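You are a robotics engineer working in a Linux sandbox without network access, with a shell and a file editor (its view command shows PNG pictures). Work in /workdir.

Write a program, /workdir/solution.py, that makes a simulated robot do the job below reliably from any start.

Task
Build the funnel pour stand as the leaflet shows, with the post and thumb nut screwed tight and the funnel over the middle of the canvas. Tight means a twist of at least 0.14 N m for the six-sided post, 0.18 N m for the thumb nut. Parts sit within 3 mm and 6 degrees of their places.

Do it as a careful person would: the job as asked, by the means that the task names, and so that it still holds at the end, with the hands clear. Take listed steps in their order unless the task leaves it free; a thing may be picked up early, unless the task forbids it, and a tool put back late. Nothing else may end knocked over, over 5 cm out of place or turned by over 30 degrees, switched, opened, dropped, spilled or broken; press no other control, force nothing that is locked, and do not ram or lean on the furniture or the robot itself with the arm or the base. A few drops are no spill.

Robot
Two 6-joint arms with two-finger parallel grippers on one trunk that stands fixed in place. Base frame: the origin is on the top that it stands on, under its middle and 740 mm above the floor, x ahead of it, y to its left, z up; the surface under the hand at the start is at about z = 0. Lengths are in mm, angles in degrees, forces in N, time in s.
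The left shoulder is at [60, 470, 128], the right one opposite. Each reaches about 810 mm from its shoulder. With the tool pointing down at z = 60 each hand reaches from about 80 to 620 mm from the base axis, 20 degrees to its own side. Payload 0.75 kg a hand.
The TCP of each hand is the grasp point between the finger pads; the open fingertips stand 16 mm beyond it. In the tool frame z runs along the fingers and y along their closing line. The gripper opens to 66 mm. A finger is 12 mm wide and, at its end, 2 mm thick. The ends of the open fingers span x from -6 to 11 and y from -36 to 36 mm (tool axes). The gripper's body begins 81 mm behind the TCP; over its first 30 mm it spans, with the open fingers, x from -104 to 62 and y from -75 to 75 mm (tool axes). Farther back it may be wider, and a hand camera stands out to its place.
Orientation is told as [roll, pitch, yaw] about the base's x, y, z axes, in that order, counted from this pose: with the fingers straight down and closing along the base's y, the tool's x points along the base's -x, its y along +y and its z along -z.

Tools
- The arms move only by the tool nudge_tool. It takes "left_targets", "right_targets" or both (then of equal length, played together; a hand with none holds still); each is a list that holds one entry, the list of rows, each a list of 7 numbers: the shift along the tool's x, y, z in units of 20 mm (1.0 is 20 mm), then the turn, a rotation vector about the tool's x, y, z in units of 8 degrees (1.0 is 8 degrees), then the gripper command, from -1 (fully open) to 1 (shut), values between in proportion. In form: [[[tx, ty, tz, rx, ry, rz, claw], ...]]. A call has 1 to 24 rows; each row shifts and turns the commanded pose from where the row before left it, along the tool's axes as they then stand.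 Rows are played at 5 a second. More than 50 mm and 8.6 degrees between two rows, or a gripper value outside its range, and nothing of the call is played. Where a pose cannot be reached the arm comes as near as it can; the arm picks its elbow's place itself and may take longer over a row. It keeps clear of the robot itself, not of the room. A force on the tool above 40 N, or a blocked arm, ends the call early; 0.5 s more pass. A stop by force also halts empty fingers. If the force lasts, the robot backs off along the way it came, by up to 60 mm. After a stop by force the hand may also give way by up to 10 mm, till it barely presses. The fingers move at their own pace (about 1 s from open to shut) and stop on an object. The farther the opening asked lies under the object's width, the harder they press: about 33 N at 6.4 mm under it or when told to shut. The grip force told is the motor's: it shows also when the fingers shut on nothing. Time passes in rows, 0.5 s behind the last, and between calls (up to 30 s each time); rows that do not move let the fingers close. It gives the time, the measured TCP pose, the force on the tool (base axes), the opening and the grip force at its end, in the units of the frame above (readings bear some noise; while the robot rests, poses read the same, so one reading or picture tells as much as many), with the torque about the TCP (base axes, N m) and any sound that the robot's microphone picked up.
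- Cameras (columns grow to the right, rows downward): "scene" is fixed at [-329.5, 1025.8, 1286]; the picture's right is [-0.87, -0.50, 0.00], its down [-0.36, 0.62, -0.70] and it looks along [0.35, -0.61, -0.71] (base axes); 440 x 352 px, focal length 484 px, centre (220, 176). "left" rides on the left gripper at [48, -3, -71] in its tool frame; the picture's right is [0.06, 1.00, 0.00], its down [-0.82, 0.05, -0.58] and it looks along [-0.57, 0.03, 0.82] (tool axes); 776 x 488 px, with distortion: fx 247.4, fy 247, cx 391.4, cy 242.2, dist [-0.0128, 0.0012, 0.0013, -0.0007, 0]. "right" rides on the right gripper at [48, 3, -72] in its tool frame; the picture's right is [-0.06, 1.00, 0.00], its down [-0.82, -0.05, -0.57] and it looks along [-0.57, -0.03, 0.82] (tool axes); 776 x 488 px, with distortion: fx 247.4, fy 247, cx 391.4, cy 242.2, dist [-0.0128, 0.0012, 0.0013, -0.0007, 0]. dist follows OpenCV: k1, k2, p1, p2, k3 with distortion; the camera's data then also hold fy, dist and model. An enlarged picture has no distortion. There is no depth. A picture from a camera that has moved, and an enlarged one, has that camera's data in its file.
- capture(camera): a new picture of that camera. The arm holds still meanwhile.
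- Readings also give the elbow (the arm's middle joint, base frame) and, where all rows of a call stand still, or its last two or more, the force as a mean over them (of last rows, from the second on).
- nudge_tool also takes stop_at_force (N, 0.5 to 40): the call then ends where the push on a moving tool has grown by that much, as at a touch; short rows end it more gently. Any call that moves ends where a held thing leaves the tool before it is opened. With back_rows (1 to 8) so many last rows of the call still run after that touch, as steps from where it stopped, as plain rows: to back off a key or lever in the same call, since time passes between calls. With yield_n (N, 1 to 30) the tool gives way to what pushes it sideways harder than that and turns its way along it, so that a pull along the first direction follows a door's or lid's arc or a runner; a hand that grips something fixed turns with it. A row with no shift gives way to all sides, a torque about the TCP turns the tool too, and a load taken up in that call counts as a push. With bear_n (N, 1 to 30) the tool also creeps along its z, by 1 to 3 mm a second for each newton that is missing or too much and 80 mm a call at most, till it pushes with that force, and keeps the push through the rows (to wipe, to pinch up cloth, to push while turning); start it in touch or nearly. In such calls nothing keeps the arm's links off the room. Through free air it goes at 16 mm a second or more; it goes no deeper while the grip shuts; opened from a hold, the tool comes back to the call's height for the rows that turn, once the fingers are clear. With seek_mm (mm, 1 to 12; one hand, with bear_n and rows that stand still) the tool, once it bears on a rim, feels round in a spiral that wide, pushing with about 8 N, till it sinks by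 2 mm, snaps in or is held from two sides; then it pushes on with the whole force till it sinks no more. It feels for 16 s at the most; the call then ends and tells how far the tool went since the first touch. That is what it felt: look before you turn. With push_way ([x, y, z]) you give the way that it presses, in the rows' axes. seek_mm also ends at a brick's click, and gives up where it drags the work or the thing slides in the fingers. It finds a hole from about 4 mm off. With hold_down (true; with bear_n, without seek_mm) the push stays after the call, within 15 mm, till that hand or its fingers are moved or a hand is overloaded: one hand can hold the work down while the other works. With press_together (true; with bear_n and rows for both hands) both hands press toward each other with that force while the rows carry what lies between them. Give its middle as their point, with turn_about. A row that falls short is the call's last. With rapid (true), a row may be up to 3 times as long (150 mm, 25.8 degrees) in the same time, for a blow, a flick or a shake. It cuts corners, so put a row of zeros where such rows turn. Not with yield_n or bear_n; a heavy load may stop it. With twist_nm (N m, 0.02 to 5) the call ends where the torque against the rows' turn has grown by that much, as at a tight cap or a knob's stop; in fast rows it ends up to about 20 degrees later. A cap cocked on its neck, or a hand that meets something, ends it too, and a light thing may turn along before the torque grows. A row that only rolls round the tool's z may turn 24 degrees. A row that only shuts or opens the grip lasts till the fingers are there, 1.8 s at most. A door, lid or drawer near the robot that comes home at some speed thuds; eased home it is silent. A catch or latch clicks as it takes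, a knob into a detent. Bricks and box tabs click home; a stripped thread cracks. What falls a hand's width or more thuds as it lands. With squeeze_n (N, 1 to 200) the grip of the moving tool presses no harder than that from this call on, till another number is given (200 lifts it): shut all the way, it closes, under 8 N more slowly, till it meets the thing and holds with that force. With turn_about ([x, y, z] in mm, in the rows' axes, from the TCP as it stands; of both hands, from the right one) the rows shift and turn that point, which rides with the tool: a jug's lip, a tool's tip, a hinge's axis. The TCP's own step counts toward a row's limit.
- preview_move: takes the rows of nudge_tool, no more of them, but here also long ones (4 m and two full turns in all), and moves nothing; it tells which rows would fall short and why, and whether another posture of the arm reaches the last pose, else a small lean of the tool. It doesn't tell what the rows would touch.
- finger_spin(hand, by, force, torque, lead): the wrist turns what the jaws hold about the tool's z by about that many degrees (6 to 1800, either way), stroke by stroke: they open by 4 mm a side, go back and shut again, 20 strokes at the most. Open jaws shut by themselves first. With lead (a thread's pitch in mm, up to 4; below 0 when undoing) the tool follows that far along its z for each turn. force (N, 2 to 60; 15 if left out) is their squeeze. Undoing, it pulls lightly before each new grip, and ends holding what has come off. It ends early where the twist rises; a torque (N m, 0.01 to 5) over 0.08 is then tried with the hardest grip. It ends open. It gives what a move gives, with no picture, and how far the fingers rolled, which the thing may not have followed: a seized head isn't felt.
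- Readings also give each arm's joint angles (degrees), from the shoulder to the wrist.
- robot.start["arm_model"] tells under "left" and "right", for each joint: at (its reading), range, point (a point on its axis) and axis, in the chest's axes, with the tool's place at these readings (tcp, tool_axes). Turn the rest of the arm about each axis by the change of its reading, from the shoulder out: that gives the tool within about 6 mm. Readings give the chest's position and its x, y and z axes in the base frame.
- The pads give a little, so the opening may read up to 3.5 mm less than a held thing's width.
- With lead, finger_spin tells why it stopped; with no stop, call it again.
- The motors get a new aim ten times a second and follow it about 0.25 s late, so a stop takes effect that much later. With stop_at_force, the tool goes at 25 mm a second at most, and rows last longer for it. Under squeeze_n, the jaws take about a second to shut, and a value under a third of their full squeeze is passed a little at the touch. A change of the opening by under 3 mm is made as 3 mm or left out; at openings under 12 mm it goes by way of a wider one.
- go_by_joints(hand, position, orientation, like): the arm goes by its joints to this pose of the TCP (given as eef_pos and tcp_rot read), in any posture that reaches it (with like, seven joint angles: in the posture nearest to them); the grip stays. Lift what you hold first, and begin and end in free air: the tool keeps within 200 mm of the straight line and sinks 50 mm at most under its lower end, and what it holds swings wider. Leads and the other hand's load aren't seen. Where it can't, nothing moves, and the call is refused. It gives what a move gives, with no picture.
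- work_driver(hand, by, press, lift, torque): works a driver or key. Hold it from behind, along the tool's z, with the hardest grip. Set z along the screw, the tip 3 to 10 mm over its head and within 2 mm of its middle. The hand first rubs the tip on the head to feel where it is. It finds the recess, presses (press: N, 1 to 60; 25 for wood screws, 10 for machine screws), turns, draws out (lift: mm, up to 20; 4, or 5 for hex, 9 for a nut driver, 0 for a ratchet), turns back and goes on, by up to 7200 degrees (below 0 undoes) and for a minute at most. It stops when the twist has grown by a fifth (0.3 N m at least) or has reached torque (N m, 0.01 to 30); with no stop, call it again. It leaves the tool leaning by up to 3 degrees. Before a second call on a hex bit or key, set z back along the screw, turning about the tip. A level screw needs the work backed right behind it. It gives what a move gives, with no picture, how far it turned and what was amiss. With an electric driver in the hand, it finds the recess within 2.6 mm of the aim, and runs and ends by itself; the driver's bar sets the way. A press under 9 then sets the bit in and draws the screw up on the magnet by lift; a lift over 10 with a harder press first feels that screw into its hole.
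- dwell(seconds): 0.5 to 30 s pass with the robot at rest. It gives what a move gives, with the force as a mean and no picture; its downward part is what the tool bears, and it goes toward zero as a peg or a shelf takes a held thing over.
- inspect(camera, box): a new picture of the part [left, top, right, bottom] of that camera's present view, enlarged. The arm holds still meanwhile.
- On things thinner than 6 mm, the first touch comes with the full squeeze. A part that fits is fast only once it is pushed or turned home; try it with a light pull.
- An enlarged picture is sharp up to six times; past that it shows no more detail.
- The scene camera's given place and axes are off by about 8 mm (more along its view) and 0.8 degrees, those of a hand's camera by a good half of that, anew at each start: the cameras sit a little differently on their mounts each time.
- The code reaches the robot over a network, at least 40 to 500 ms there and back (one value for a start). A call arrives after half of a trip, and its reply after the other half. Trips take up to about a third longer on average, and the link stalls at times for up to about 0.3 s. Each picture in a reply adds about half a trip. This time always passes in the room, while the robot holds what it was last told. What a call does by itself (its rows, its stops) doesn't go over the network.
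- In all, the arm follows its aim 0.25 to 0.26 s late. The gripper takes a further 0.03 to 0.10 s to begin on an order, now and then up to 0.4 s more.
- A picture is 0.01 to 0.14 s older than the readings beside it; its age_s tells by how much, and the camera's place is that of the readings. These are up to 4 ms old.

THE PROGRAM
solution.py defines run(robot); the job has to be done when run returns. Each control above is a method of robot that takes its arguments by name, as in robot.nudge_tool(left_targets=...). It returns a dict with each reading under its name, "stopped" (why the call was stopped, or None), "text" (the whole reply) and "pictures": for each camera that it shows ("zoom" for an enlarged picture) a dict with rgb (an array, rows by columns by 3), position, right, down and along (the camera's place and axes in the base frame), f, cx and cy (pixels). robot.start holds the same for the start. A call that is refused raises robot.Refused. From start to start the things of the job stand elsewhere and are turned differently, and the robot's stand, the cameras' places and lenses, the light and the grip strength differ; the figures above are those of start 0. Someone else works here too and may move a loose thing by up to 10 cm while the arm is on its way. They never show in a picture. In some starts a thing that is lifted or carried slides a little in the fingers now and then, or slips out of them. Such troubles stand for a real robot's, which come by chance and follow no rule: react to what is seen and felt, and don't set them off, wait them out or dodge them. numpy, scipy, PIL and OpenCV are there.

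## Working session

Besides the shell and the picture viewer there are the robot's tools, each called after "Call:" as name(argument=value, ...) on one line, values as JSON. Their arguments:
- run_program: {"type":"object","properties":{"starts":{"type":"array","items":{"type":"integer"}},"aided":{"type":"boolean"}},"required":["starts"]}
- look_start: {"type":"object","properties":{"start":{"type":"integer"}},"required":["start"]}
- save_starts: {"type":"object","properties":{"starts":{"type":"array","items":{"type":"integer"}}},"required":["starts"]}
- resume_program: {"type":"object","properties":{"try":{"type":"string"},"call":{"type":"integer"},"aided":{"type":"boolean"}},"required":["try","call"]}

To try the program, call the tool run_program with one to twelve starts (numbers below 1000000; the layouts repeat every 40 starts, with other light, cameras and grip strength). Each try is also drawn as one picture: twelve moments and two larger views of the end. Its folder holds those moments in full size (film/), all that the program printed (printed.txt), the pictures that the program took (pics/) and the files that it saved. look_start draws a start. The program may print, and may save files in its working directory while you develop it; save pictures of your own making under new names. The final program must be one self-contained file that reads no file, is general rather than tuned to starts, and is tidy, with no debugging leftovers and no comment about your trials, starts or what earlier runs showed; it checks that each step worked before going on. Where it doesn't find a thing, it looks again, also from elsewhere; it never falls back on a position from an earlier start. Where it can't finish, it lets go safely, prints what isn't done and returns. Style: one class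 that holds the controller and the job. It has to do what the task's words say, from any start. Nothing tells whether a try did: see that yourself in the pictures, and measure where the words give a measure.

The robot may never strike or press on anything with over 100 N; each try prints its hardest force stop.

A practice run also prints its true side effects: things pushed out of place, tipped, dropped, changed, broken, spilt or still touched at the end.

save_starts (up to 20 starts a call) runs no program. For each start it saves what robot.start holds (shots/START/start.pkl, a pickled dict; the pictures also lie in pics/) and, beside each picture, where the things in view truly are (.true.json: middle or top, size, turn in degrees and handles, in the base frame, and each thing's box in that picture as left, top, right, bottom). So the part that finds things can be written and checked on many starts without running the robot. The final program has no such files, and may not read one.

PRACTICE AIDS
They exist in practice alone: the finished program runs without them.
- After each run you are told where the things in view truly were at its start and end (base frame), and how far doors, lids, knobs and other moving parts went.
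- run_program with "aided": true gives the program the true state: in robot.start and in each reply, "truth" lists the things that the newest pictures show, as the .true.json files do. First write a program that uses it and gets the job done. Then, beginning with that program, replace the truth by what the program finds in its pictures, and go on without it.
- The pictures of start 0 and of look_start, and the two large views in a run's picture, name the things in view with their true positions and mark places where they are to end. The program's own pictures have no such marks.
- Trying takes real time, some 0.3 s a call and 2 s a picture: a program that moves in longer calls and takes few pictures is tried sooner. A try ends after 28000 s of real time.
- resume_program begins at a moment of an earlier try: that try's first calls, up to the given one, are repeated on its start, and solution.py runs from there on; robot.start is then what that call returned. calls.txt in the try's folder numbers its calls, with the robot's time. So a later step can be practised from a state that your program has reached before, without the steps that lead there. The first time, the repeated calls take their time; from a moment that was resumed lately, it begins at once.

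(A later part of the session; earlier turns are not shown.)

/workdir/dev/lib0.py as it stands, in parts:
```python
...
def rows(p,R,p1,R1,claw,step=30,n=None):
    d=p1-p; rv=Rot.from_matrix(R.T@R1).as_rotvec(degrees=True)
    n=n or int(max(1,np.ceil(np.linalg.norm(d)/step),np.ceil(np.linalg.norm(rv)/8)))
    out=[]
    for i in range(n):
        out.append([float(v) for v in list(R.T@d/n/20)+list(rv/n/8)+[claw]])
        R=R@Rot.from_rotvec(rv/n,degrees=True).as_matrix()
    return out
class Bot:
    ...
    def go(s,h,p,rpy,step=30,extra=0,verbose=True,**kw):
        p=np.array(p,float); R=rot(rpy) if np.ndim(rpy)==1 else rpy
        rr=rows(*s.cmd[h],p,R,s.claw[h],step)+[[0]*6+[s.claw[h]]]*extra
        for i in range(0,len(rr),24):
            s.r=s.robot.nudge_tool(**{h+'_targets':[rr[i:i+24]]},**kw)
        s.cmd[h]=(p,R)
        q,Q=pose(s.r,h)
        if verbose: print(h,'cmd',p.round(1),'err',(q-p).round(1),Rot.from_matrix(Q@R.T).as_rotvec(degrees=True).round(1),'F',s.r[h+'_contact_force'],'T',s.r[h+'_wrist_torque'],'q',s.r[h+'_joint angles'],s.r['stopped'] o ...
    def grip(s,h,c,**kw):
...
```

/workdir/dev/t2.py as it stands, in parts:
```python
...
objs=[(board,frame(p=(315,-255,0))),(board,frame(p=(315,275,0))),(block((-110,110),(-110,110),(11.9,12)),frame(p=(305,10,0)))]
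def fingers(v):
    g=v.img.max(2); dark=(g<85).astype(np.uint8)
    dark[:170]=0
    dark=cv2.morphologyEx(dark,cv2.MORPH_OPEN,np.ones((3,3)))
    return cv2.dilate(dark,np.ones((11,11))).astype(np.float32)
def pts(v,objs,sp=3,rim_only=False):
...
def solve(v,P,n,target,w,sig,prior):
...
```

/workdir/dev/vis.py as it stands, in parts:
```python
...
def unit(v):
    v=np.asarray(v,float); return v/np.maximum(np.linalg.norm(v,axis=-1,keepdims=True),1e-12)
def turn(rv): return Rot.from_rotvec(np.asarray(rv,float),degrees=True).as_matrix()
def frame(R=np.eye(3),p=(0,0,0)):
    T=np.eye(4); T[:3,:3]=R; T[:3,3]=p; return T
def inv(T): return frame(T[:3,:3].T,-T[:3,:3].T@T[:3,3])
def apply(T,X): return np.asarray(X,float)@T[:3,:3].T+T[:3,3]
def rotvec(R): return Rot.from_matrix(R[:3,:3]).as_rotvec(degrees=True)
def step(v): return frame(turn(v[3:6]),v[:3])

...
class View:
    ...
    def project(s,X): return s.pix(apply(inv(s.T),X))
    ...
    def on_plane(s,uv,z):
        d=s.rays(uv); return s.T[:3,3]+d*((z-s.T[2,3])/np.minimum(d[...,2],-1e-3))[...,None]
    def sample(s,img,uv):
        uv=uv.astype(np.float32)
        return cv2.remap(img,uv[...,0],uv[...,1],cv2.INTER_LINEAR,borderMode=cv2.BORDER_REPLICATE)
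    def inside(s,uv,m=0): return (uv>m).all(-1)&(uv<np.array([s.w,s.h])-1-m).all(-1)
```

View /workdir/pics/a.png

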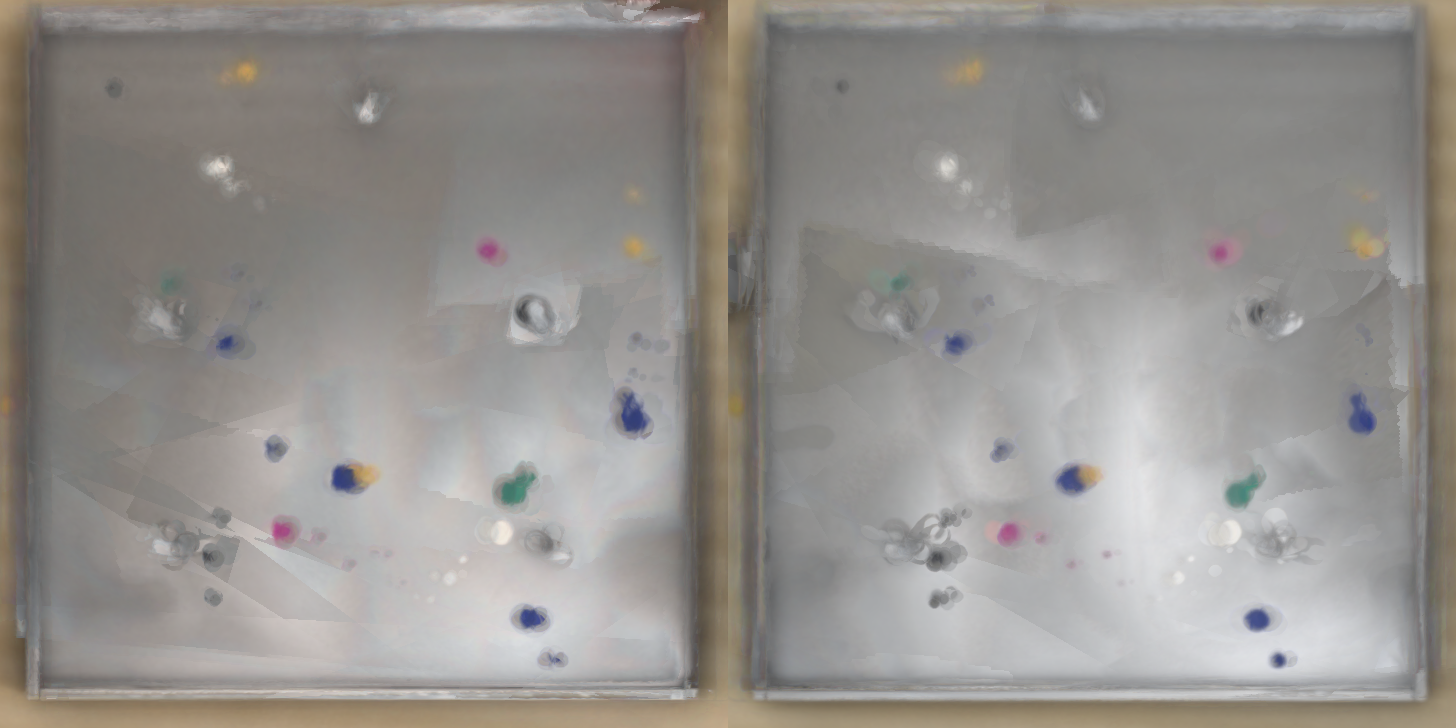

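```bash
cd /workdir/dev; cat > kin.py <<'E'
from vis import *
class Kin:
    def __init__(s,m):
        use=[0,1,3,4,5,6]; up=np.array([0,0,128.])
        s.at=np.array(m['at'])[use]; s.pt=np.array(m['point'])[use]+up; s.ax=unit(np.array(m['axis'])[use])
        s.range=np.array(m['range'])[use]
        s.home=frame(Rot.from_matrix(np.array(m['tool_axes']).T).as_matrix(),np.array(m['tcp'])+up)
    def chain(s,q):
        T=np.eye(4); Ts=[]
        for R,p in zip(turn(s.ax*(q-s.at)[:,None]),s.pt):
            T=T@frame(R,p-R@p); Ts.append(T)
        return Ts
    def fk(s,q): return s.chain(q)[-1]@s.home
    def axes(s,q):
        Ts=s.chain(q)
        return np.array([apply(T,p) for T,p in zip(Ts,s.pt)]),np.array([T[:3,:3]@a for T,a in zip(Ts,s.ax)]),Ts[-1]@s.home
    def torques(s,q):
        p,a,T=s.axes(q)
        masses=[(1,0.8,(p[1]+2*p[2])/3),(2,0.75,(p[2]+p[4])/2),(4,0.12,apply(T,[0,0,-160])),(5,0.65,apply(T,[-12,0,-110]))]
        tau=np.zeros(6)
        for j,m,c in masses:
            for k in range(j+1): tau[k]+=np.cross((c-p[k])/1000,[0,0,-9.81*m])@a[k]
        return tau
E
cat > t4.py <<'E'
from t2 import *; from kin import *
from scipy.optimize import least_squares
from scipy.sparse import lil_matrix
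from scipy.spatial import cKDTree
def blobs(v):
    lin=(v.rgb.astype(np.float32)/255)
    bg=cv2.medianBlur(v.rgb,25).astype(np.float32)/255
    d=cv2.GaussianBlur(lin,(0,0),0.6)-bg; m=np.linalg.norm(d,axis=2)
    n,lab,st,ce=cv2.connectedComponentsWithStats((m>0.09).astype(np.uint8))
    out=[]
    for k in range(1,n):
        x,y,w,h,a=st[k]
        if not(4<=a<=260 and a>0.55*w*h and max(w,h)<2.5*min(w,h)) or x<4 or y<4 or x+w>v.w-4 or y+h>v.h-4: continue
        sl=np.s_[y-2:y+h+2,x-2:x+w+2]; mk=cv2.dilate((lab[sl]==k).astype(np.uint8),np.ones((3,3)))>0
        dd=d[sl]; c=unit(dd[lab[sl]==k].mean(0)); s=dd@c; 
        if np.linalg.norm(dd[lab[sl]==k].mean(0))<0.85*m[sl][lab[sl]==k].mean(): continue
        pk=np.percentile(s[lab[sl]==k],80); wt=np.clip(s/pk-0.25,0,0.5)*mk
        yy,xx=np.mgrid[sl]; out.append((np.sum(wt*xx)/wt.sum(),np.sum(wt*yy)/wt.sum(),a))
    return np.array(out).reshape(-1,3)
run=sys.argv[1]
D=pickle.load(open(f'../runs/{run}/log.pkl','rb')); L=D['log']; poses=pickle.load(open(run+'.poses','rb'))
V=[]
for l,(T,q) in zip(L,poses):
    v=View(l['pic']); v.T=T; v.q=np.array(l['r'][l['cam']+'_joint angles'])[[0,1,3,4,5,6]]; v.h_=l['cam']; v.b=blobs(v); v.fm=fingers(v); v.qual=q; v.l=l; V.append(v)
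K={h:Kin(D['start']['arm_model'][h]) for h in('left','right')}
def model(v,x):
    k=K[v.h_]; tau=v.tau
    dq=x[:6]+x[6:12]*tau
    return k.fk(v.q+dq)@v.F0i@v.told@step(x[12:18])
for v in V: v.tau=K[v.h_].torques(v.q); v.F0i=inv(K[v.h_].fk(v.q))
X={}
pri=np.array([2]*6+[1]*6+[5]*3+[.5]*3)
def fitmodel(covs):
  for h in K:
    vs=[(v,c) for v,c in zip(V,covs) if v.h_==h and c is not None]
    def res(x):
        r=[]
        for v,c in vs:
            E=inv(model(v,x))@v.T; r.append(c@np.r_[E[:3,3],rotvec(E)])
        return np.r_[np.concatenate(r),x/pri]
    o=least_squares(res,np.zeros(18),loss='soft_l1'); X[h]=o.x; print(h,'offs',o.x[:6].round(2),'compl',o.x[6:12].round(2),'mount',o.x[12:].round(2),'cost',o.cost/len(vs))
fitmodel([np.diag(1/(v.qual[2]*3+np.array([1,1,1,.2,.2,.2]))) for v in V])
for v in V: v.T=model(v,X[v.h_])
def height(P):
    z=np.zeros(len(P))
    z[(abs(P[:,0]-305)<106)&(abs(P[:,1]-10)<106)]=2
    z[(abs(P[:,0]-315)<125)&((abs(P[:,1]+255)<110)|(abs(P[:,1]-275)<110))]=6
    return z
for rnd,gate in enumerate((3,1.5,1.0)):
    allp=[]
    for i,v in enumerate(V):
        if not len(v.b): continue
        P=v.on_plane(v.b[:,:2],2); P=v.on_plane(v.b[:,:2],height(P))
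        ok=(P[:,0]<470)&(P[:,0]>50)&(abs(P[:,1])<420)
        allp+=[(i,j,*P[j]) for j in np.flatnonzero(ok)]
    A=np.array(allp); t=cKDTree(A[:,2:4]); free=np.ones(len(A),bool); obs=[];Lm=[]
    nb=t.query_ball_point(A[:,2:4],gate)
    for k in np.argsort([-len(n) for n in nb]):
        m=[j for j in nb[k] if free[j]]
        if not free[k] or len(set(A[m,0]))<10: continue
        free[t.query_ball_point(A[k,2:4],gate*1.5)]=False
        obs+=[(int(A[j,0]),len(Lm),*V[int(A[j,0])].b[int(A[j,1]),:2]) for j in m]; Lm.append(A[m,2:].mean(0))
    obs=np.array(obs); Lm=np.array(Lm); print(len(Lm),'landmarks',len(obs),'obs')
    ed=[]
    for v in V:
        P,u,n=pts(v,objs[:2],6,True); R=2.5; off=np.arange(-R-.5,R+.6,.25); t=n[:,::-1]*[1,-1]
        if not len(P): ed.append((P,n,u)); continue
        ch=(v.img[...,0]-v.img[...,2]); uu=u[:,None]+off[None,:,None]*n[:,None]
        pr=sum(v.sample(v.img.sum(2),uu+a*t[:,None]) for a in(-1,0,1))/3
        s=pr[:,4:]-pr[:,:-4]; o2=off[2:-2]; k=np.clip(s.argmax(1),2,len(o2)-3); i=np.arange(len(k))
        a,b,c=s[i,k-2],s[i,k],s[i,k+2]; sub=np.clip(0.5*(a-c)/np.minimum(a-2*b+c,-1e-6),-1,1)*.5
        g=(b>30)&(b>=a)&(b>=c)&(P[:,2]>5.9); ed.append((P[g],n[g],(u+(o2[k]+sub)[:,None]*n)[g]))
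    T0=[v.T.copy() for v in V]; nv=len(V); own=[obs[obs[:,0]==i] for i in range(nv)]; Mo=[model(v,X[v.h_]) for v in V]
    def parts(i,xv,lm):
        v=V[i]; v.T=T0[i]@step(xv); o=own[i]; P,n,u=ed[i]; E=inv(Mo[i])@v.T
        return np.r_[((v.project(lm[o[:,1].astype(int)])-o[:,2:])/0.15).ravel(),np.einsum('ij,ij->i',v.project(P)-u,n)/0.3,E[:3,3]/3,rotvec(E)/0.5]
    def res(x):
        lm=x[nv*6:].reshape(-1,3); return np.concatenate([parts(i,x[6*i:6*i+6],lm) for i in range(nv)])
    x0=np.r_[np.zeros(nv*6),Lm.ravel()]; S=lil_matrix((len(res(x0)),len(x0)),dtype=int); r0=0
    for i in range(nv):
        m=len(parts(i,np.zeros(6),Lm)); S[r0:r0+m,6*i:6*i+6]=1
        for j,o in enumerate(own[i]): S[r0+2*j:r0+2*j+2,nv*6+3*int(o[1]):nv*6+3*int(o[1])+3]=1
        r0+=m
    from scipy.optimize._numdiff import approx_derivative,group_columns
    import scipy.sparse as sp, scipy.sparse.linalg as sl
    x=x0; gr=group_columns(S)
    for it in range(8):
        r=res(x); J=approx_derivative(res,x,sparsity=(S,gr),method='2-point',abs_step=1e-4); w=1/(1+(r/1.5)**2)
        H=(J.T@sp.diags(w)@J); x=x-sl.spsolve((H+sp.eye(len(x))*1e-2).tocsc(),J.T@(w*r))
    r=res(x); Lm=x[nv*6:].reshape(-1,3); H=H.toarray()
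    print('median px',np.median(np.concatenate([abs(parts(i,x[6*i:6*i+6],Lm)[:2*len(own[i])])*.15 for i in range(nv)])))
    covs=[np.linalg.cholesky(np.linalg.inv(np.linalg.inv(H[6*i:6*i+6,6*i:6*i+6])*2+np.diag([.15]*3+[.03]*3)**2)).T if len(own[i])>=5 else None for i in range(nv)]
    fitmodel(covs)
for i,v in enumerate(V):
    E=v.T@inv(model(v,X[v.h_])); tcp=np.array(v.l['r'][v.h_+'_eef_pos'])
    if i%38<30: print(i,len(own[i]),(apply(E,tcp)-tcp).round(1),rotvec(E).round(2),v.q,v.tau[1:5].round(2))
pickle.dump(dict(T=[v.T for v in V],covs=covs,Lm=Lm,q=[v.q for v in V],h=[v.h_ for v in V],told=[v.told for v in V],r=[v.l['r'] for v in V],model=D['start']['arm_model']),open(run+'.ba','wb'))
E
time python3 t4.py 007_start39
```

```text
left offs [ 0.64 -1.62  0.88  1.61 -3.73 -2.24] compl [ 0.    0.06  0.2  -0.16 -0.2  -0.02] mount [ 2.12 -1.62 -1.98 -0.41 -0.37 -0.11] cost 1.104689515493554
right offs [ 1.32  0.91 -0.44 -3.49 -0.71  3.45] compl [ 0.   -0.01  0.06  0.02 -0.87 -0.48] mount [ 1.56 -0.84  0.54 -0.3   0.13  0.22] cost 1.054026700917674
88 landmarks 2081 obs
median px 0.06359132867502382
left offs [ 0.72 -1.82  2.62  1.69 -3.59 -2.01] compl [ 0.    0.09 -0.34 -0.36  0.95  3.59] mount [ 1.92 -0.55 -1.24 -0.41 -0.4   0.06] cost 10.004508114341649
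right offs [ 1.36  0.93 -0.81 -3.36 -0.35  3.65] compl [-0.   -0.02  0.07 -0.08 -0.45 -0.31] mount [ 0.49 -1.28  1.93 -0.34  0.32  0.1 ] cost 4.642203884103971
99 landmarks 1569 obs
median px 0.04345463209489253
left offs [ 0.74 -1.76  3.13  1.75 -4.01 -2.11] compl [-0.    0.1  -0.4  -0.69  0.94  0.43] mount [ 1.94  0.78 -3.32 -0.47 -0.33 -0.01] cost 7.027095527531291
right offs [ 1.34  1.14 -0.7  -3.36 -0.38  3.61] compl [-0.   -0.04  0.03 -0.32 -0.49 -0.76] mount [ 0.29 -0.99  1.23 -0.33  0.33  0.14] cost 3.494251039801975
75 landmarks 1154 obs
median px 0.035685002578944136
left offs [ 0.64 -1.99  2.5   1.74 -3.69 -2.2 ] compl [ 0.    0.11 -0.25  0.1   0.61 -0.48] mount [ 1.06 -0.34 -2.05 -0.53 -0.35 -0.02] cost 8.003758817098987
right offs [ 1.34  1.23 -1.39 -3.35 -0.33  3.64] compl [-0.   -0.05  0.21 -0.32 -0.56 -0.35] mount [ 0.08 -1.07  1.23 -0.34  0.36  0.12] cost 3.109173004581931
0 41 [0.  0.2 0. ] [ 0.   -0.   -0.02] [60.5 14.3 79.7 -0.1 87.2 60.3] [6.04 3.39 0.07 0.02]
1 40 [-0.  -0.   0.2] [ 0.   -0.   -0.01] [60.4 12.7 80.8 -0.2 86.5 60.7] [5.9  3.4  0.07 0.04]
2 38 [-0.2 -0.1  0.1] [-0.01 -0.01  0.01] [60.5 14.1 80.  -0.3 86.8 60.8] [6.02 3.39 0.07 0.03]
3 40 [-0.   0.  -0.1] [ 0.01  0.01 -0.  ] [60.5 12.7 80.8 -0.3 86.3 60.5] [5.9  3.4  0.07 0.04]
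4 40 [ 0.  -0.1 -0.2] [-0.01 -0.02 -0.  ] [60.5 12.8 79.9 -0.3 86.9 60.5] [5.92 3.41 0.07 0.04]
5 38 [-0.1  0.1  0.1] [ 0.01 -0.02  0.01] [60.5 13.4 80.8 -0.3 86.4 60.5] [5.96 3.39 0.07 0.03]
6 38 [ 0.1 -0.2  0.1] [ 0.    0.02 -0.01] [60.5 12.9 80.5 -0.3 86.6 60.4] [5.92 3.4  0.07 0.04]
7 38 [-0.2 -0.1  0. ] [-0.    0.01 -0.  ] [60.7 14.2 79.8 -0.4 87.2 60.8] [6.03 3.39 0.07 0.02]
8 40 [-0.3 -0.1 -0.1] [ 0.   -0.01 -0.  ] [60.4 14.1 79.9  0.  86.9 60. ] [6.03 3.39 0.07 0.03]
9 41 [-0.   0.1  0.1] [ 0.01 -0.01  0.  ] [60.6 12.7 80.6 -0.5 86.6 60.8] [5.9  3.4  0.07 0.04]
10 40 [-0.3 -0.   0.1] [-0.01 -0.01 -0.  ] [60.6 13.  80.2 -0.5 86.9 60.2] [5.93 3.4  0.07 0.04]
11 37 [-0.2  0.3  0.1] [-0.01 -0.01 -0.01] [60.6 13.  80.2 -0.4 86.8 61. ] [5.93 3.4  0.07 0.04]
12 6 [-1.8 -0.  -0.7] [ 0.02 -0.17  0.02] [ 50.1  -4.9 103.   -0.2  82.2  62.1] [4.05 3.37 0.07 0.03]
13 13 [ 0.5  0.3 -0. ] [0.02 0.15 0.  ] [ 60.8  40.8  40.4 -11.2 120.6  50. ] [ 8.    3.14  0.16 -0.18]
14 5 [-1.1 -0.  -0.6] [ 0.06 -0.16  0.02] [57.9 -1.5 96.4 -0.4 85.8 73. ] [4.41 3.37 0.08 0.01]
15 16 [0.7 0.3 0.4] [-0.14  0.05 -0.03] [ 73.1  14.5  77.7 -11.1  82.2  -2.2] [6.18 3.5  0.11 0.13]
16 2 [-1.8  0.5  0.2] [-0.03 -0.19  0.04] [ 48.3  11.   76.7  -0.4  93.  -26.5] [ 5.76  3.43 -0.03  0.06]
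17 9 [0.5 1.  0.4] [-0.08 -0.01  0.03] [60.1 32.3 51.7 13.3 96.9 -5.3] [ 7.66  3.42 -0.15  0.07]
18 6 [-0.2 -0.  -0.5] [-0.02 -0.05  0.01] [68.   6.9 93.2 -0.3 80.7 11.5] [5.3  3.38 0.02 0.07]
19 20 [0.5 0.4 0.3] [-0.08  0.02  0.  ] [63.  21.4 65.1 -1.6 89.5 22.1] [6.8  3.48 0.05 0.11]
20 6 [-1.4  0.2 -0.6] [ 0.03 -0.16  0.02] [60.6 -5.6 94.4 -0.3 91.3 12.4] [4.05 3.44 0.02 0.07]
21 4 [ 0.2  0.3 -0.1] [-0.02 -0.11  0.05] [64.3 18.  72.1 15.2 77.4 68.7] [ 6.54  3.53 -0.09  0.16]
22 5 [ 0.6  0.4 -0.1] [-0.05 -0.02  0.02] [ 69.9  35.2  45.6  -0.4  99.1 104.7] [ 7.77  3.31  0.08 -0.02]
23 5 [-0.3 -0.3 -0.4] [-0.   -0.16 -0.04] [ 67.6 -14.5 116.  -11.6  51.1  71.9] [3.26 3.61 0.16 0.3 ]
24 3 [-0.7  0.5  0.4] [-0.05 -0.12  0.01] [ 55.6  21.6  68.8  -0.3  89.8 -11.3] [ 6.78  3.44 -0.01  0.07]
25 4 [-2.1  0.5 -0.3] [ 0.04 -0.17  0.06] [ 43.5  11.8  74.6   5.6 106.7  89.9] [ 5.63  3.22  0.02 -0.14]
26 4 [ 0.7  0.2 -0.4] [-0.1   0.13 -0.02] [ 61.8  49.9  14.9  -0.3 115.3  91.1] [ 8.44  3.05  0.07 -0.  ]
27 4 [ 0.7  0.2 -0.4] [-0.1   0.12 -0.02] [ 61.8  49.9  14.9  -0.3 115.3  91.1] [ 8.44  3.05  0.07 -0.  ]
28 5 [-0.1 -0.1 -0.7] [ 0.01 -0.2  -0.02] [ 62.7  -0.9 109.7  17.7  48.5  78.2] [ 4.55  3.44 -0.06  0.23]
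29 5 [-1.  -0.1  0.3] [ 0.1  -0.2   0.02] [ 45.5   7.   93.3  20.9  69.8 100.6] [ 5.34  3.41 -0.14  0.08]
38 32 [-0.1  0.1  0.1] [-0.01 -0.03 -0.  ] [60.5 14.  79.6  0.1 87.  60.3] [6.02 3.39 0.07 0.03]
39 32 [-0.1 -0.  -0.1] [ 0.02 -0.01  0.01] [60.4 12.6 80.8  0.  86.5 60.6] [5.89 3.4  0.07 0.04]
40 30 [-0.1 -0.2 -0.3] [-0.    0.01  0.01] [60.4 12.4 81.   0.  86.5 60.4] [5.87 3.4  0.07 0.04]
41 33 [-0.2  0.  -0.1] [-0.01  0.   -0.01] [60.6 13.8 79.8  0.  87.1 60.7] [6.   3.39 0.07 0.03]
42 33 [-0.  -0.2  0.1] [-0.02 -0.02 -0.01] [60.6 13.5 79.9  0.  87.1 60.6] [5.97 3.4  0.07 0.03]
43 32 [-0.2 -0.   0. ] [-0.01 -0.05 -0.01] [60.6 13.5 81.1  0.  86.3 60.6] [5.96 3.39 0.07 0.03]
44 33 [-0.2 -0.2  0. ] [ 0.01 -0.04 -0.  ] [60.7 13.8 80.  -0.3 86.7 60.6] [6.   3.39 0.07 0.03]
45 33 [0.1 0.  0.1] [-0.02  0.02 -0.02] [60.4 12.6 80.7  0.1 86.3 60.3] [5.89 3.41 0.07 0.04]
46 31 [ 0.1 -0.1 -0. ] [-0.   -0.04 -0.01] [60.4 13.9 79.9  0.1 86.8 60.3] [6.01 3.39 0.07 0.03]
47 31 [-0.2  0.   0. ] [-0.   -0.   -0.01] [60.7 12.6 80.5 -0.4 86.6 60.8] [5.89 3.41 0.07 0.04]
48 34 [-0.3 -0.  -0.1] [-0.01 -0.05  0.02] [60.6 12.7 80.5  0.  86.6 60.5] [5.9  3.4  0.07 0.04]
49 34 [ 0.2  0.1 -0.1] [ 0.01  0.03 -0.02] [60.6 12.7 80.4  0.  86.6 60.2] [5.9  3.41 0.07 0.04]
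50 2 [-1.6 -0.5  0. ] [-0.21 -0.05 -0.06] [ 67.   13.5  85.9  -0.2  79.8 142.9] [ 5.85  3.27  0.05 -0.05]
51 10 [-2.2  0.   0.3] [0.12 0.01 0.1 ] [ 61.1   6.   94.  -13.2  79.4 133.2] [ 5.1   3.28  0.19 -0.05]
52 2 [-1.7 -1.1  1. ] [ 0.2   0.06 -0.01] [ 55.6 -11.3 108.3  -0.2  82.8  36.3] [3.4  3.41 0.05 0.06]
53 6 [-0.2 -0.3 -0.5] [-0.2   0.04  0.04] [59.  19.9 82.1  5.9 90.1 24.4] [ 6.42  3.23 -0.03 -0.06]
54 12 [ 0.6  1.  -0. ] [-0.04 -0.08  0.01] [57.3 19.9 79.7 -0.1 81.5 25.6] [6.56 3.38 0.03 0.06]
55 0 [-0.4  4.8 -0.8] [-0.47  0.07  0.04] [ 54.5  43.5  25.7   6.4 116.6  77.1] [ 8.14  3.11  0.01 -0.04]
56 0 [-0.8 -1.1 -0.7] [ 0.25 -0.2   0.08] [5.760e+01 2.600e+00 1.058e+02 1.000e-01 7.190e+01 5.420e+01] [4.71 3.24 0.06 0.04]
57 8 [ 0.2 -0.9 -0.5] [-0.2  -0.16 -0.05] [67.1 16.6 77.3  6.9 81.  83.7] [6.3  3.43 0.   0.06]
58 5 [0.3 1.1 0.3] [ 0.03 -0.01  0.01] [50.   9.4 87.1  0.1 83.9 10.5] [5.59 3.42 0.01 0.07]
59 2 [-2.9 -1.7  0.9] [0.26 0.34 0.09] [ 63.   -3.2 104.7  -6.1  91.2  81.8] [ 4.04  3.18  0.14 -0.13]
60 1 [-1.2  1.  -0.4] [-0.32 -0.12 -0.05] [ 7.200e+01  2.110e+01  6.810e+01 -1.000e-01  9.070e+01  1.442e+02] [ 6.6   3.31  0.05 -0.06]
61 8 [-0.9 -2.5  0.5] [ 0.45 -0.23  0.02] [ 73.3   3.  105.3 -16.4  62.3  22.5] [4.89 3.38 0.17 0.16]
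62 2 [-0.7  0.5 -0.3] [-0.35 -0.12 -0.03] [ 72.1  22.8  73.6  -0.6  83.3 145.1] [ 6.74  3.29  0.05 -0.06]
63 5 [-1.1  0.7  0.4] [0.38 0.14 0.16] [ 57.   11.3  85.8 -20.1  89.4 -19.7] [ 5.71  3.35  0.19 -0.  ]
64 14 [-0.1 -1.8 -0.4] [ 0.05 -0.15  0.03] [68.6 14.7 86.7 -0.4 77.8 31.2] [6.07 3.38 0.04 0.07]
65 5 [ 0.   0.  -1.4] [-0.14 -0.26  0.1 ] [71.9 28.2 55.7 -7.9 94.6 -2.8] [7.35 3.44 0.08 0.09]
66 4 [-0.4 -1.3  0.3] [ 0.12 -0.17  0.04] [58.1  5.8 99.4 -0.1 75.1 -8.3] [ 5.13  3.32 -0.01  0.07]
67 0 [ 0.5  0.4 -0.4] [ 0.27 -0.28 -0.08] [ 75.1   4.3  98.8 -20.9  66.3   7.6] [5.13 3.48 0.2  0.17]
real	0m24.463s
user	0m23.887s
sys	0m0.707s
```

```bash
cd /workdir/dev; python3 - <<'E'
s=open('t4.py').read()
s=s.replace("for rnd,gate in enumerate((3,1.5,1.0)):\n","""def relocate(v,Lm):
    if len(v.b)<4: return
    t=cKDTree(v.b[:,:2]); u=v.project(Lm); ok=v.inside(u,3)
    if ok.sum()<4: return
    g=np.arange(-6,6.1,.5); sh=np.array([(a,b) for a in g for b in g])
    d,_=t.query(u[ok][None]+sh[:,None]); s=sh[np.exp(-(d/1.5)**2).sum(1).argmax()]
    M=model(v,X[v.h_])
    for gate in (3,2,1.2,0.8):
        d,j=t.query(v.project(Lm)+s); m=d<gate; s=0; T0=v.T.copy()
        if m.sum()<3: return
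        def res(x):
            v.T=T0@step(x); E=inv(M)@v.T
            return np.r_[(v.project(Lm[m])-v.b[j[m],:2]).ravel()/.2,E[:3,3]/3,rotvec(E)/.5]
        res(least_squares(res,np.zeros(6),loss='cauchy',f_scale=gate).x)
for rnd,gate in enumerate((2,2,1.5,1.5)):
    if rnd:
        for v in V: relocate(v,Lm)
""").replace("<10: continue","<(14 if rnd==0 else 6): continue").replace("if i%38<30: print","if 0: print").replace("for i,v in enumerate(V):\n    E=v.T@inv","print([len(o) for o in own])\nfor i,v in enumerate(V):\n    E=v.T@inv")
open('t4.py','w').write(s)
E
python3 t4.py 007_start39 | tail -5; python3 t4.py 007_start2 | tail -5
cat > t5.py <<'E'
from kin import *; import pickle,sys
from scipy.optimize import least_squares
np.set_printoptions(suppress=True,linewidth=170)
for run in ('007_start39','007_start2'):
  B=pickle.load(open(run+'.ba','rb'))
  for h in ('left','right'):
    k=Kin(B['model'][h]); idx=[i for i in range(len(B['T'])) if B['h'][i]==h and B['covs'][i] is not None and i%38>=11]
    tau={i:k.torques(B['q'][i]) for i in idx}; F0={i:inv(k.fk(B['q'][i]))@B['told'][i] for i in idx}
    groups=dict(off=[3]*6,mount=[5]*3+[.5]*3,compl=[1]*6,base=[5]*3+[1]*3,lash=[1]*6,sin=[1]*12,gain=[1]*6)
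    for use in (['off','mount'],['off','mount','compl'],['off','mount','base'],['off','mount','lash'],['off','mount','gain'],['off','mount','compl','base'],['off','mount','compl','base','lash'],['off','mount','compl','base','gain']):
        pri=np.concatenate([groups[g] for g in use])
        def split(x):
            p={g:np.zeros(len(groups[g])) for g in groups}; a=0
            for g in use: p[g]=x[a:a+len(groups[g])]; a+=len(groups[g])
            return p
        def E(p,i):
            q=B['q'][i]
            dq=p['off']+p['compl']*tau[i]+p['lash']*np.tanh(tau[i]/0.03)+p['gain']*(q-k.at)/60
            return inv(frame(p=k.pt[1])@step(p['base'])@frame(p=-k.pt[1])@k.fk(q+dq)@F0[i]@step(p['mount']))@B['T'][i]
        def res(x):
            p=split(x); r=[]
            for i in idx: e=E(p,i); r.append(B['covs'][i]@np.r_[e[:3,3],rotvec(e)])
            return np.r_[np.concatenate(r),x/pri]
        o=least_squares(res,np.zeros(len(pri)),loss='soft_l1'); p=split(o.x)
        e=np.array([np.r_[E(p,i)[:3,3],rotvec(E(p,i))] for i in idx])
        print(run[4:],h,len(idx),'cost %.1f'%(o.cost/len(idx)),'rms',np.sqrt((e**2).mean(0)).round(2),' '.join(f'{g}{p[g].round(2)}' for g in use[2:]))
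E
python3 t5.py
```

```text
161 landmarks 2038 obs
median px 0.050522827220660815
left offs [ 0.68 -1.72  3.68  1.7  -3.69 -2.09] compl [-0.    0.1  -0.65  0.44  1.2   1.75] mount [ 2.11 -0.13 -2.38 -0.46 -0.39  0.03] cost 12.45031306432862
right offs [ 1.35  1.03 -0.9  -3.34 -0.33  3.7 ] compl [ 0.   -0.03  0.08 -0.07 -0.41 -0.19] mount [ 0.32 -1.31  1.92 -0.35  0.34  0.03] cost 3.9310433240578058
[47, 46, 41, 45, 43, 43, 44, 41, 44, 45, 44, 41, 7, 17, 15, 24, 4, 23, 8, 25, 10, 7, 25, 9, 6, 5, 10, 10, 8, 5, 6, 12, 10, 15, 4, 11, 24, 5, 71, 80, 72, 69, 75, 82, 81, 79, 66, 77, 73, 81, 11, 13, 3, 26, 16, 8, 3, 20, 10, 7, 5, 5, 6, 11, 13, 27, 8, 6, 12, 7, 3, 15, 15, 7, 30, 16]
108 landmarks 1550 obs
median px 0.040424946581623544
left offs [ 0.76  0.64 -0.68 -2.02  0.2   5.6 ] compl [ 0.   -0.01  0.05 -0.55 -0.19  0.07] mount [ -1.5    0.26 -14.83   0.38   0.33   0.03] cost 2.6992175398896783
right offs [ 0.4   0.55 -0.24 -1.22 -0.18 -3.13] compl [ 0.   -0.02 -0.01 -0.12 -0.16 -1.12] mount [-1.    0.85 -7.24  0.15  0.18 -0.23] cost 2.381565483883463
[45, 41, 45, 41, 40, 42, 41, 42, 45, 39, 38, 39, 13, 17, 20, 23, 3, 15, 14, 23, 12, 7, 30, 8, 3, 5, 13, 14, 10, 7, 6, 8, 14, 6, 2, 3, 24, 6, 46, 46, 45, 41, 43, 44, 43, 46, 42, 47, 45, 43, 10, 6, 2, 15, 13, 4, 2, 16, 5, 1, 6, 1, 7, 3, 11, 31, 3, 3, 13, 6, 4, 6, 6, 2, 27, 12]
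start39 left 24 cost 18.5 rms [1.98 1.26 1.23 0.22 0.24 0.17] 
start39 left 24 cost 16.8 rms [2.13 1.07 0.83 0.22 0.24 0.2 ] compl[ 0.    0.1  -0.55  0.22  0.9   1.14]
start39 left 24 cost 2.1 rms [0.49 0.42 0.25 0.08 0.07 0.06] base[-11.25   1.65   1.61  -0.25  -0.25   0.05]
start39 left 24 cost 18.2 rms [2.   1.31 1.21 0.22 0.25 0.16] lash[ 0.   -0.09  0.15 -0.12 -0.04 -0.05]
start39 left 24 cost 16.2 rms [2.14 1.03 0.86 0.22 0.24 0.17] gain[ 0.41  0.64  0.06 -0.04 -0.4   0.04]
start39 left 24 cost 2.1 rms [0.48 0.4  0.24 0.07 0.06 0.06] compl[-0.    0.    0.   -0.1  -0.14 -0.47] base[-11.21   1.55   1.18  -0.23  -0.25   0.05]
start39 left 24 cost 2.1 rms [0.48 0.4  0.24 0.07 0.07 0.06] compl[ 0.    0.    0.   -0.08 -0.14 -0.03] base[-11.21   1.58   1.21  -0.23  -0.25   0.05] lash[ 0.    0.03  0.01 -0.01 -0.   -0.03]
start39 left 24 cost 1.9 rms [0.46 0.39 0.24 0.08 0.07 0.06] compl[-0.   -0.13  0.15 -0.18 -0.07 -0.8 ] base[-11.4    1.95   1.85  -0.23  -0.27   0.05] gain[-0.09  0.67  0.03 -0.05  0.11  0.01]
start39 right 25 cost 6.3 rms [0.73 1.08 0.46 0.13 0.09 0.06] 
start39 right 25 cost 5.2 rms [0.89 0.94 0.37 0.12 0.12 0.07] compl[ 0.   -0.03  0.07 -0.2  -0.37 -0.13]
start39 right 25 cost 1.6 rms [0.33 0.34 0.21 0.05 0.04 0.02] base[-1.08  3.09 -0.93 -0.15 -0.07  0.1 ]
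start39 right 25 cost 6.3 rms [0.73 1.08 0.46 0.13 0.09 0.06] lash[-0.    0.07 -0.05  0.   -0.01  0.01]
start39 right 25 cost 4.2 rms [0.73 0.75 0.29 0.1  0.12 0.08] gain[-0.35  0.01  0.25  0.07  0.31  0.03]
start39 right 25 cost 1.4 rms [0.32 0.29 0.17 0.05 0.03 0.03] compl[ 0.   -0.01 -0.17 -0.17  0.06  0.44] base[-1.06  3.18 -1.36 -0.29 -0.01  0.1 ]
start39 right 25 cost 1.4 rms [0.32 0.29 0.17 0.05 0.03 0.03] compl[-0.   -0.01 -0.16 -0.2   0.01  0.18] base[-1.06  3.18 -1.43 -0.3  -0.01  0.1 ] lash[0.   0.01 0.03 0.   0.01 0.01]
start39 right 25 cost 1.3 rms [0.3  0.3  0.17 0.04 0.03 0.03] compl[ 0.   -0.03 -0.12  0.01  0.18  0.22] base[-1.08  2.97 -1.09 -0.25 -0.02  0.11] gain[-0.07  0.12  0.03  0.07  0.09 -0.  ]
start2 left 17 cost 3.9 rms [0.42 0.44 0.38 0.06 0.04 0.06] 
start2 left 17 cost 3.5 rms [0.43 0.4  0.36 0.07 0.04 0.05] compl[ 0.   -0.02  0.07 -0.66 -0.23  0.1 ]
start2 left 17 cost 1.2 rms [0.2  0.21 0.24 0.04 0.03 0.02] base[ 0.68 -2.25  0.23  0.03 -0.31 -0.06]
start2 left 17 cost 3.6 rms [0.39 0.42 0.36 0.07 0.04 0.05] lash[-0.    0.06 -0.06 -0.07 -0.01  0.03]
start2 left 17 cost 3.2 rms [0.37 0.36 0.35 0.07 0.05 0.06] gain[-0.18 -0.05  0.1   0.34  0.17  0.02]
start2 left 17 cost 1.1 rms [0.21 0.24 0.24 0.04 0.03 0.02] compl[ 0.    0.    0.1  -0.04 -0.09 -0.27] base[ 0.66 -2.37  0.25  0.04 -0.3  -0.06]
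start2 left 17 cost 1.1 rms [0.2  0.24 0.23 0.04 0.03 0.02] compl[-0.    0.    0.1   0.11 -0.14 -0.02] base[ 0.71 -2.31  0.29  0.05 -0.29 -0.06] lash[ 0.    0.02 -0.03 -0.02  0.01 -0.01]
start2 left 17 cost 1.1 rms [0.21 0.24 0.23 0.04 0.03 0.02] compl[ 0.    0.02  0.06 -0.21 -0.12 -0.34] base[ 0.66 -2.55  0.11  0.04 -0.29 -0.06] gain[ 0.   -0.12 -0.07 -0.1  -0.04  0.01]
start2 right 23 cost 3.5 rms [0.37 0.7  0.35 0.1  0.04 0.02] 
start2 right 23 cost 3.0 rms [0.42 0.61 0.33 0.1  0.05 0.02] compl[ 0.   -0.02 -0.03 -0.14 -0.13 -1.08]
start2 right 23 cost 1.6 rms [0.19 0.35 0.34 0.07 0.03 0.01] base[ 0.04  1.71 -1.23 -0.1  -0.05  0.03]
start2 right 23 cost 3.4 rms [0.35 0.69 0.35 0.1  0.03 0.01] lash[-0.    0.03 -0.02 -0.01  0.   -0.05]
start2 right 23 cost 2.8 rms [0.35 0.58 0.33 0.09 0.05 0.04] gain[-0.16  0.01  0.13  0.03  0.13  0.04]
start2 right 23 cost 1.4 rms [0.2  0.33 0.31 0.07 0.03 0.02] compl[ 0.   -0.   -0.14 -0.14  0.   -0.37] base[ 0.16  1.76 -1.5  -0.17 -0.03  0.03]
start2 right 23 cost 1.4 rms [0.2  0.33 0.31 0.07 0.03 0.02] compl[-0.   -0.   -0.14 -0.04 -0.08 -0.04] base[ 0.17  1.75 -1.5  -0.15 -0.05  0.03] lash[ 0.    0.    0.04 -0.01  0.02 -0.02]
start2 right 23 cost 1.2 rms [0.18 0.3  0.29 0.07 0.03 0.02] compl[-0.   -0.06  0.03 -0.27 -0.12 -0.12] base[ 0.18  1.86 -1.74 -0.13 -0.06  0.03] gain[ 0.07  0.35  0.02 -0.07 -0.    0.02]
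```

```bash
cd /workdir
cd dev; cat >> kin.py <<'E'
    def ik(s,T,near):
        q=np.array(near,float)
        for _ in range(20):
            p,a,F=s.axes(q); e=np.r_[T[:3,3]-F[:3,3],np.radians(rotvec(T@inv(F)))]
            q+=np.degrees(np.linalg.solve(np.c_[np.cross(a,F[:3,3]-p),a].T,e))
            if abs(e).max()<1e-6: break
        return q
E
cat > t6.py <<'E'
from kin import *; import pickle; from lib0 import pose
np.set_printoptions(suppress=True,linewidth=170,precision=2)
for run in ('007_start39','007_start2'):
  D=pickle.load(open(f'../runs/{run}/log.pkl','rb')); L=D['log']
  for h in ('right','left'):
    k=Kin(D['start']['arm_model'][h]); prev=None; rows=[]
    for l in L:
        if l['cam']!=h: continue
        q=np.array(l['r'][h+'_joint angles'])[[0,1,3,4,5,6]]; p,R=l['cmd'][h]; qc=k.ik(frame(R,p),q); p,R=pose(l['r'],h); qm=k.ik(frame(R,p),q)
        if l['tag']=='rnd' and prev is not None and q[2]>20: rows.append(np.r_[qc-qm,qc-prev,k.torques(q),qm-q])
        prev=qc
    A=np.array(rows); print(run,h,'ik-read',A[:,18:].mean(0),A[:,18:].std(0))
    for j in range(6):
        up=A[:,6+j]>3; dn=A[:,6+j]<-3
        print('  j',j,'up %.2f+-%.2f dn %.2f+-%.2f'%(np.median(A[up,j]),A[up,j].std(),np.median(A[dn,j]),A[dn,j].std()), (A[up][np.argsort(A[up,12+j])][:,j],A[dn][np.argsort(A[dn,12+j])][:,j]) if j==1 else '')
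E
python3 t6.py
```

```text
007_start39 right ik-read [ 0.01  0.   -0.02 -0.02  0.01  0.02] [0.04 0.05 0.05 0.05 0.05 0.05]
  j 0 up -0.03+-2.86 dn 0.02+-3.49 
  j 1 up 0.76+-4.63 dn -0.27+-5.00 (array([11.55,  3.27,  0.18,  5.6 ,  0.06,  6.37,  0.32,  0.14, 10.49, 12.41,  0.03,  0.76,  0.14]), array([-0.14, 11.18,  7.65, -0.54, -0.27, 12.87, -0.71,  3.38, -0.9 , -0.87, -0.47]))
  j 2 up -0.30+-9.17 dn -0.42+-8.23 
  j 3 up 0.31+-15.51 dn 0.23+-7.69 
  j 4 up 0.21+-13.44 dn 20.05+-13.80 
  j 5 up -0.00+-2.60 dn -0.37+-7.78 
007_start39 left ik-read [-0.01  0.02 -0.01  0.01  0.01  0.  ] [0.04 0.04 0.05 0.05 0.06 0.05]
  j 0 up -0.05+-0.12 dn -0.14+-0.11 
  j 1 up 0.56+-0.34 dn -0.57+-0.24 (array([ 0.65,  0.68,  0.6 ,  0.53,  0.68,  0.7 ,  0.1 ,  0.5 , -0.41,  0.22]), array([ 0.1 , -0.35, -0.35, -0.59, -0.6 , -0.61, -0.56, -0.53, -0.65, -0.57, -0.91]))
  j 2 up 0.20+-0.18 dn -0.66+-0.95 
  j 3 up 0.16+-0.19 dn 0.15+-0.30 
  j 4 up 0.37+-0.37 dn -0.05+-0.19 
  j 5 up -0.08+-0.19 dn -0.63+-0.28 
007_start2 right ik-read [-0.01 -0.    0.    0.01  0.   -0.  ] [0.03 0.04 0.06 0.04 0.06 0.04]
  j 0 up 0.16+-2.50 dn 1.24+-3.27 
  j 1 up 0.48+-4.58 dn -0.47+-4.83 (array([ 3.87, 11.34,  0.06,  5.73,  0.16,  6.14,  0.48,  0.2 , 10.1 , 11.88, -0.37,  0.27, -0.76]), array([-0.17, 10.76,  7.54, -0.47, -0.73, -0.59, 12.34,  3.86, -0.69, -0.59, -0.53]))
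  j 2 up -0.31+-8.26 dn -0.16+-7.89 
  j 3 up 0.06+-12.35 dn 0.24+-5.73 
  j 4 up 0.06+-12.00 dn 17.35+-12.08 
  j 5 up -0.06+-2.33 dn -0.10+-6.45 
007_start2 left ik-read [-0.    0.    0.02 -0.   -0.01 -0.01] [0.03 0.04 0.04 0.03 0.05 0.04]
  j 0 up -0.04+-0.15 dn 0.02+-0.13 
  j 1 up 0.25+-0.35 dn -0.72+-0.22 (array([ 0.35,  0.77,  0.1 ,  0.36,  0.41,  0.22,  0.21,  0.07, -0.67,  0.28]), array([-0.36, -0.44, -0.4 , -0.68, -0.95, -0.72, -1.  , -0.78, -0.66, -0.82, -0.99]))
  j 2 up 0.21+-0.18 dn -0.32+-0.65 
  j 3 up 0.23+-0.16 dn 0.15+-0.27 
  j 4 up 0.06+-0.31 dn -0.13+-0.26 
  j 5 up -0.17+-0.16 dn -0.51+-0.31 
```

```bash
cd /workdir; cat > solution.py <<'E'
import sys; sys.path.insert(0,'/workdir/dev')
from kin import *; from lib0 import pose; import pickle
U=[0,1,3,4,5,6]
def run(robot):
    h='right'; k=Kin(robot.start['arm_model'][h]); log=[]
    def meas(r):
        p,R=pose(r,h); return k.ik(frame(R,p),np.array(r[h+'_joint angles'])[U])
    S=dict(aim=meas(robot.start))
    def play(qs,tag):
        rows=[]; T=k.fk(S['aim'])
        for q in qs:
            N=k.fk(q); d=inv(T)@N; T=N; rows.append([*map(float,d[:3,3]/20),*map(float,rotvec(d)/8),-1])
        r=robot.nudge_tool(**{h+'_targets':[rows]}); S['aim']=qs[-1]; rec(r,tag)
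    def rec(r,tag):
        q=meas(r); p,a,F=k.axes(q); f=np.array(r.get(h+'_mean force',r[h+'_contact_force'])); 
        tau=np.cross(a,(F[:3,3]-p)/1000)@np.array(r[h+'_contact_force'])+a@np.array(r[h+'_wrist_torque'])
        log.append((tag,r['t'],S['aim'].copy(),q,tau))
    for P in ([250,-250,120],[260,0,150]):
        q0=k.ik(frame(np.diag([-1.,1,-1]),P),S['aim'])
        play(list(np.linspace(S['aim'],q0,15)[1:]),'go')
        for sg in (1,-1):
            for i in range(5): play(list(np.linspace(S['aim'],S['aim']+sg*0.5,3)[1:]),'slow')
            for t in (0.5,0.5,1,2,4): rec(robot.dwell(seconds=t),'dwell')
        d=np.array([.25,.9,.55,.35,.45,.45])
        for mult in (1,2):
          for sg in (1,-1):
            play(list(np.linspace(S['aim'],q0+3*sg,3)[1:])+list(np.linspace(q0+3*sg,q0,4)[1:]),'pre')
            amp=np.repeat([(-1)**i*a for i,a in enumerate(np.linspace(1.6,0.7,6))],mult)
            play([q0-sg*a*d for a in amp]+[q0],'dither%d'%mult)
    pickle.dump(log,open('log.pkl','wb'))
E
```

```text
(no output)
```

Call:
run_program(starts=[5])

```text
start 5: the program ran to its end; ended at 105 s after 58 calls; force stops 0; side effects: none; picture: runs/008_start5/film.png
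truly, at the start (base frame, mm): drip pan middle [334.0, -39.0, 11.0], turned 100.0 degrees; canvas riser middle [449.0, 292.0, 21.0], turned 105.0 degrees; canvas riser middle [357.0, 139.0, 21.0], turned -81.0 degrees; canvas riser middle [421.0, 195.0, 21.0], turned -67.0 degrees; canvas riser middle [254.0, 182.0, 21.0], turned 3.0 degrees; small canvas middle [336.0, 237.0, 49.0], turned -97.0 degrees; spacer sleeve middle [441.0, -316.0, 31.0], turned -35.0 degrees; ring arm middle [336.0, -347.0, 16.0], turned -65.0 degrees; pouring funnel middle [440.0, -245.0, 49.0], turned 90.0 degrees; funnel divider middle [306.0, -216.0, 28.0], turned -34.0 degrees; six-sided post middle [455.0, -385.0, 82.0], turned 90.0 degrees; thumb nut middle [224.0, -231.0, 8.0], turned 49.0 degrees; riser board middle [376.0, 231.0, 21.0], turned -97.0 degrees; funnel board middle [365.0, -305.0, 31.0], turned -90.0 degrees; funnel stand leaflet middle [648.0, -9.0, 133.0], turned -91.0 degrees; red painting t-shirt middle [306.0, -579.0, 35.0], its own corners (two of the hem, then the upper outer ends) [[246.0, -603.0, 1.0], [297.0, -556.0, 1.0], [412.0, -590.0, 1.0], [330.0, -618.0, 1.0]], the middle of its top edge [322.0, -600.0, 77.0], 17% lying open
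truly, at the end (base frame, mm): drip pan middle [334.0, -39.0, 11.0], turned 100.0 degrees; canvas riser middle [449.0, 292.0, 21.0], turned 105.0 degrees; canvas riser middle [357.0, 139.0, 21.0], turned -81.0 degrees; canvas riser middle [421.0, 195.0, 21.0], turned -67.0 degrees; canvas riser middle [254.0, 182.0, 21.0], turned 3.0 degrees; small canvas middle [336.0, 237.0, 49.0], turned -97.0 degrees; spacer sleeve middle [441.0, -316.0, 31.0], turned -35.0 degrees; ring arm middle [336.0, -347.0, 16.0], turned -65.0 degrees; pouring funnel middle [440.0, -245.0, 49.0], turned 90.0 degrees; funnel divider middle [306.0, -216.0, 28.0], turned -34.0 degrees; six-sided post middle [455.0, -385.0, 82.0], turned 90.0 degrees; thumb nut middle [224.0, -231.0, 8.0], turned 49.0 degrees; riser board middle [376.0, 231.0, 21.0], turned -97.0 degrees; funnel stand leaflet middle [648.0, -9.0, 133.0], turned -91.0 degrees; funnel board middle [365.0, -305.0, 31.0], turned -90.0 degrees
```

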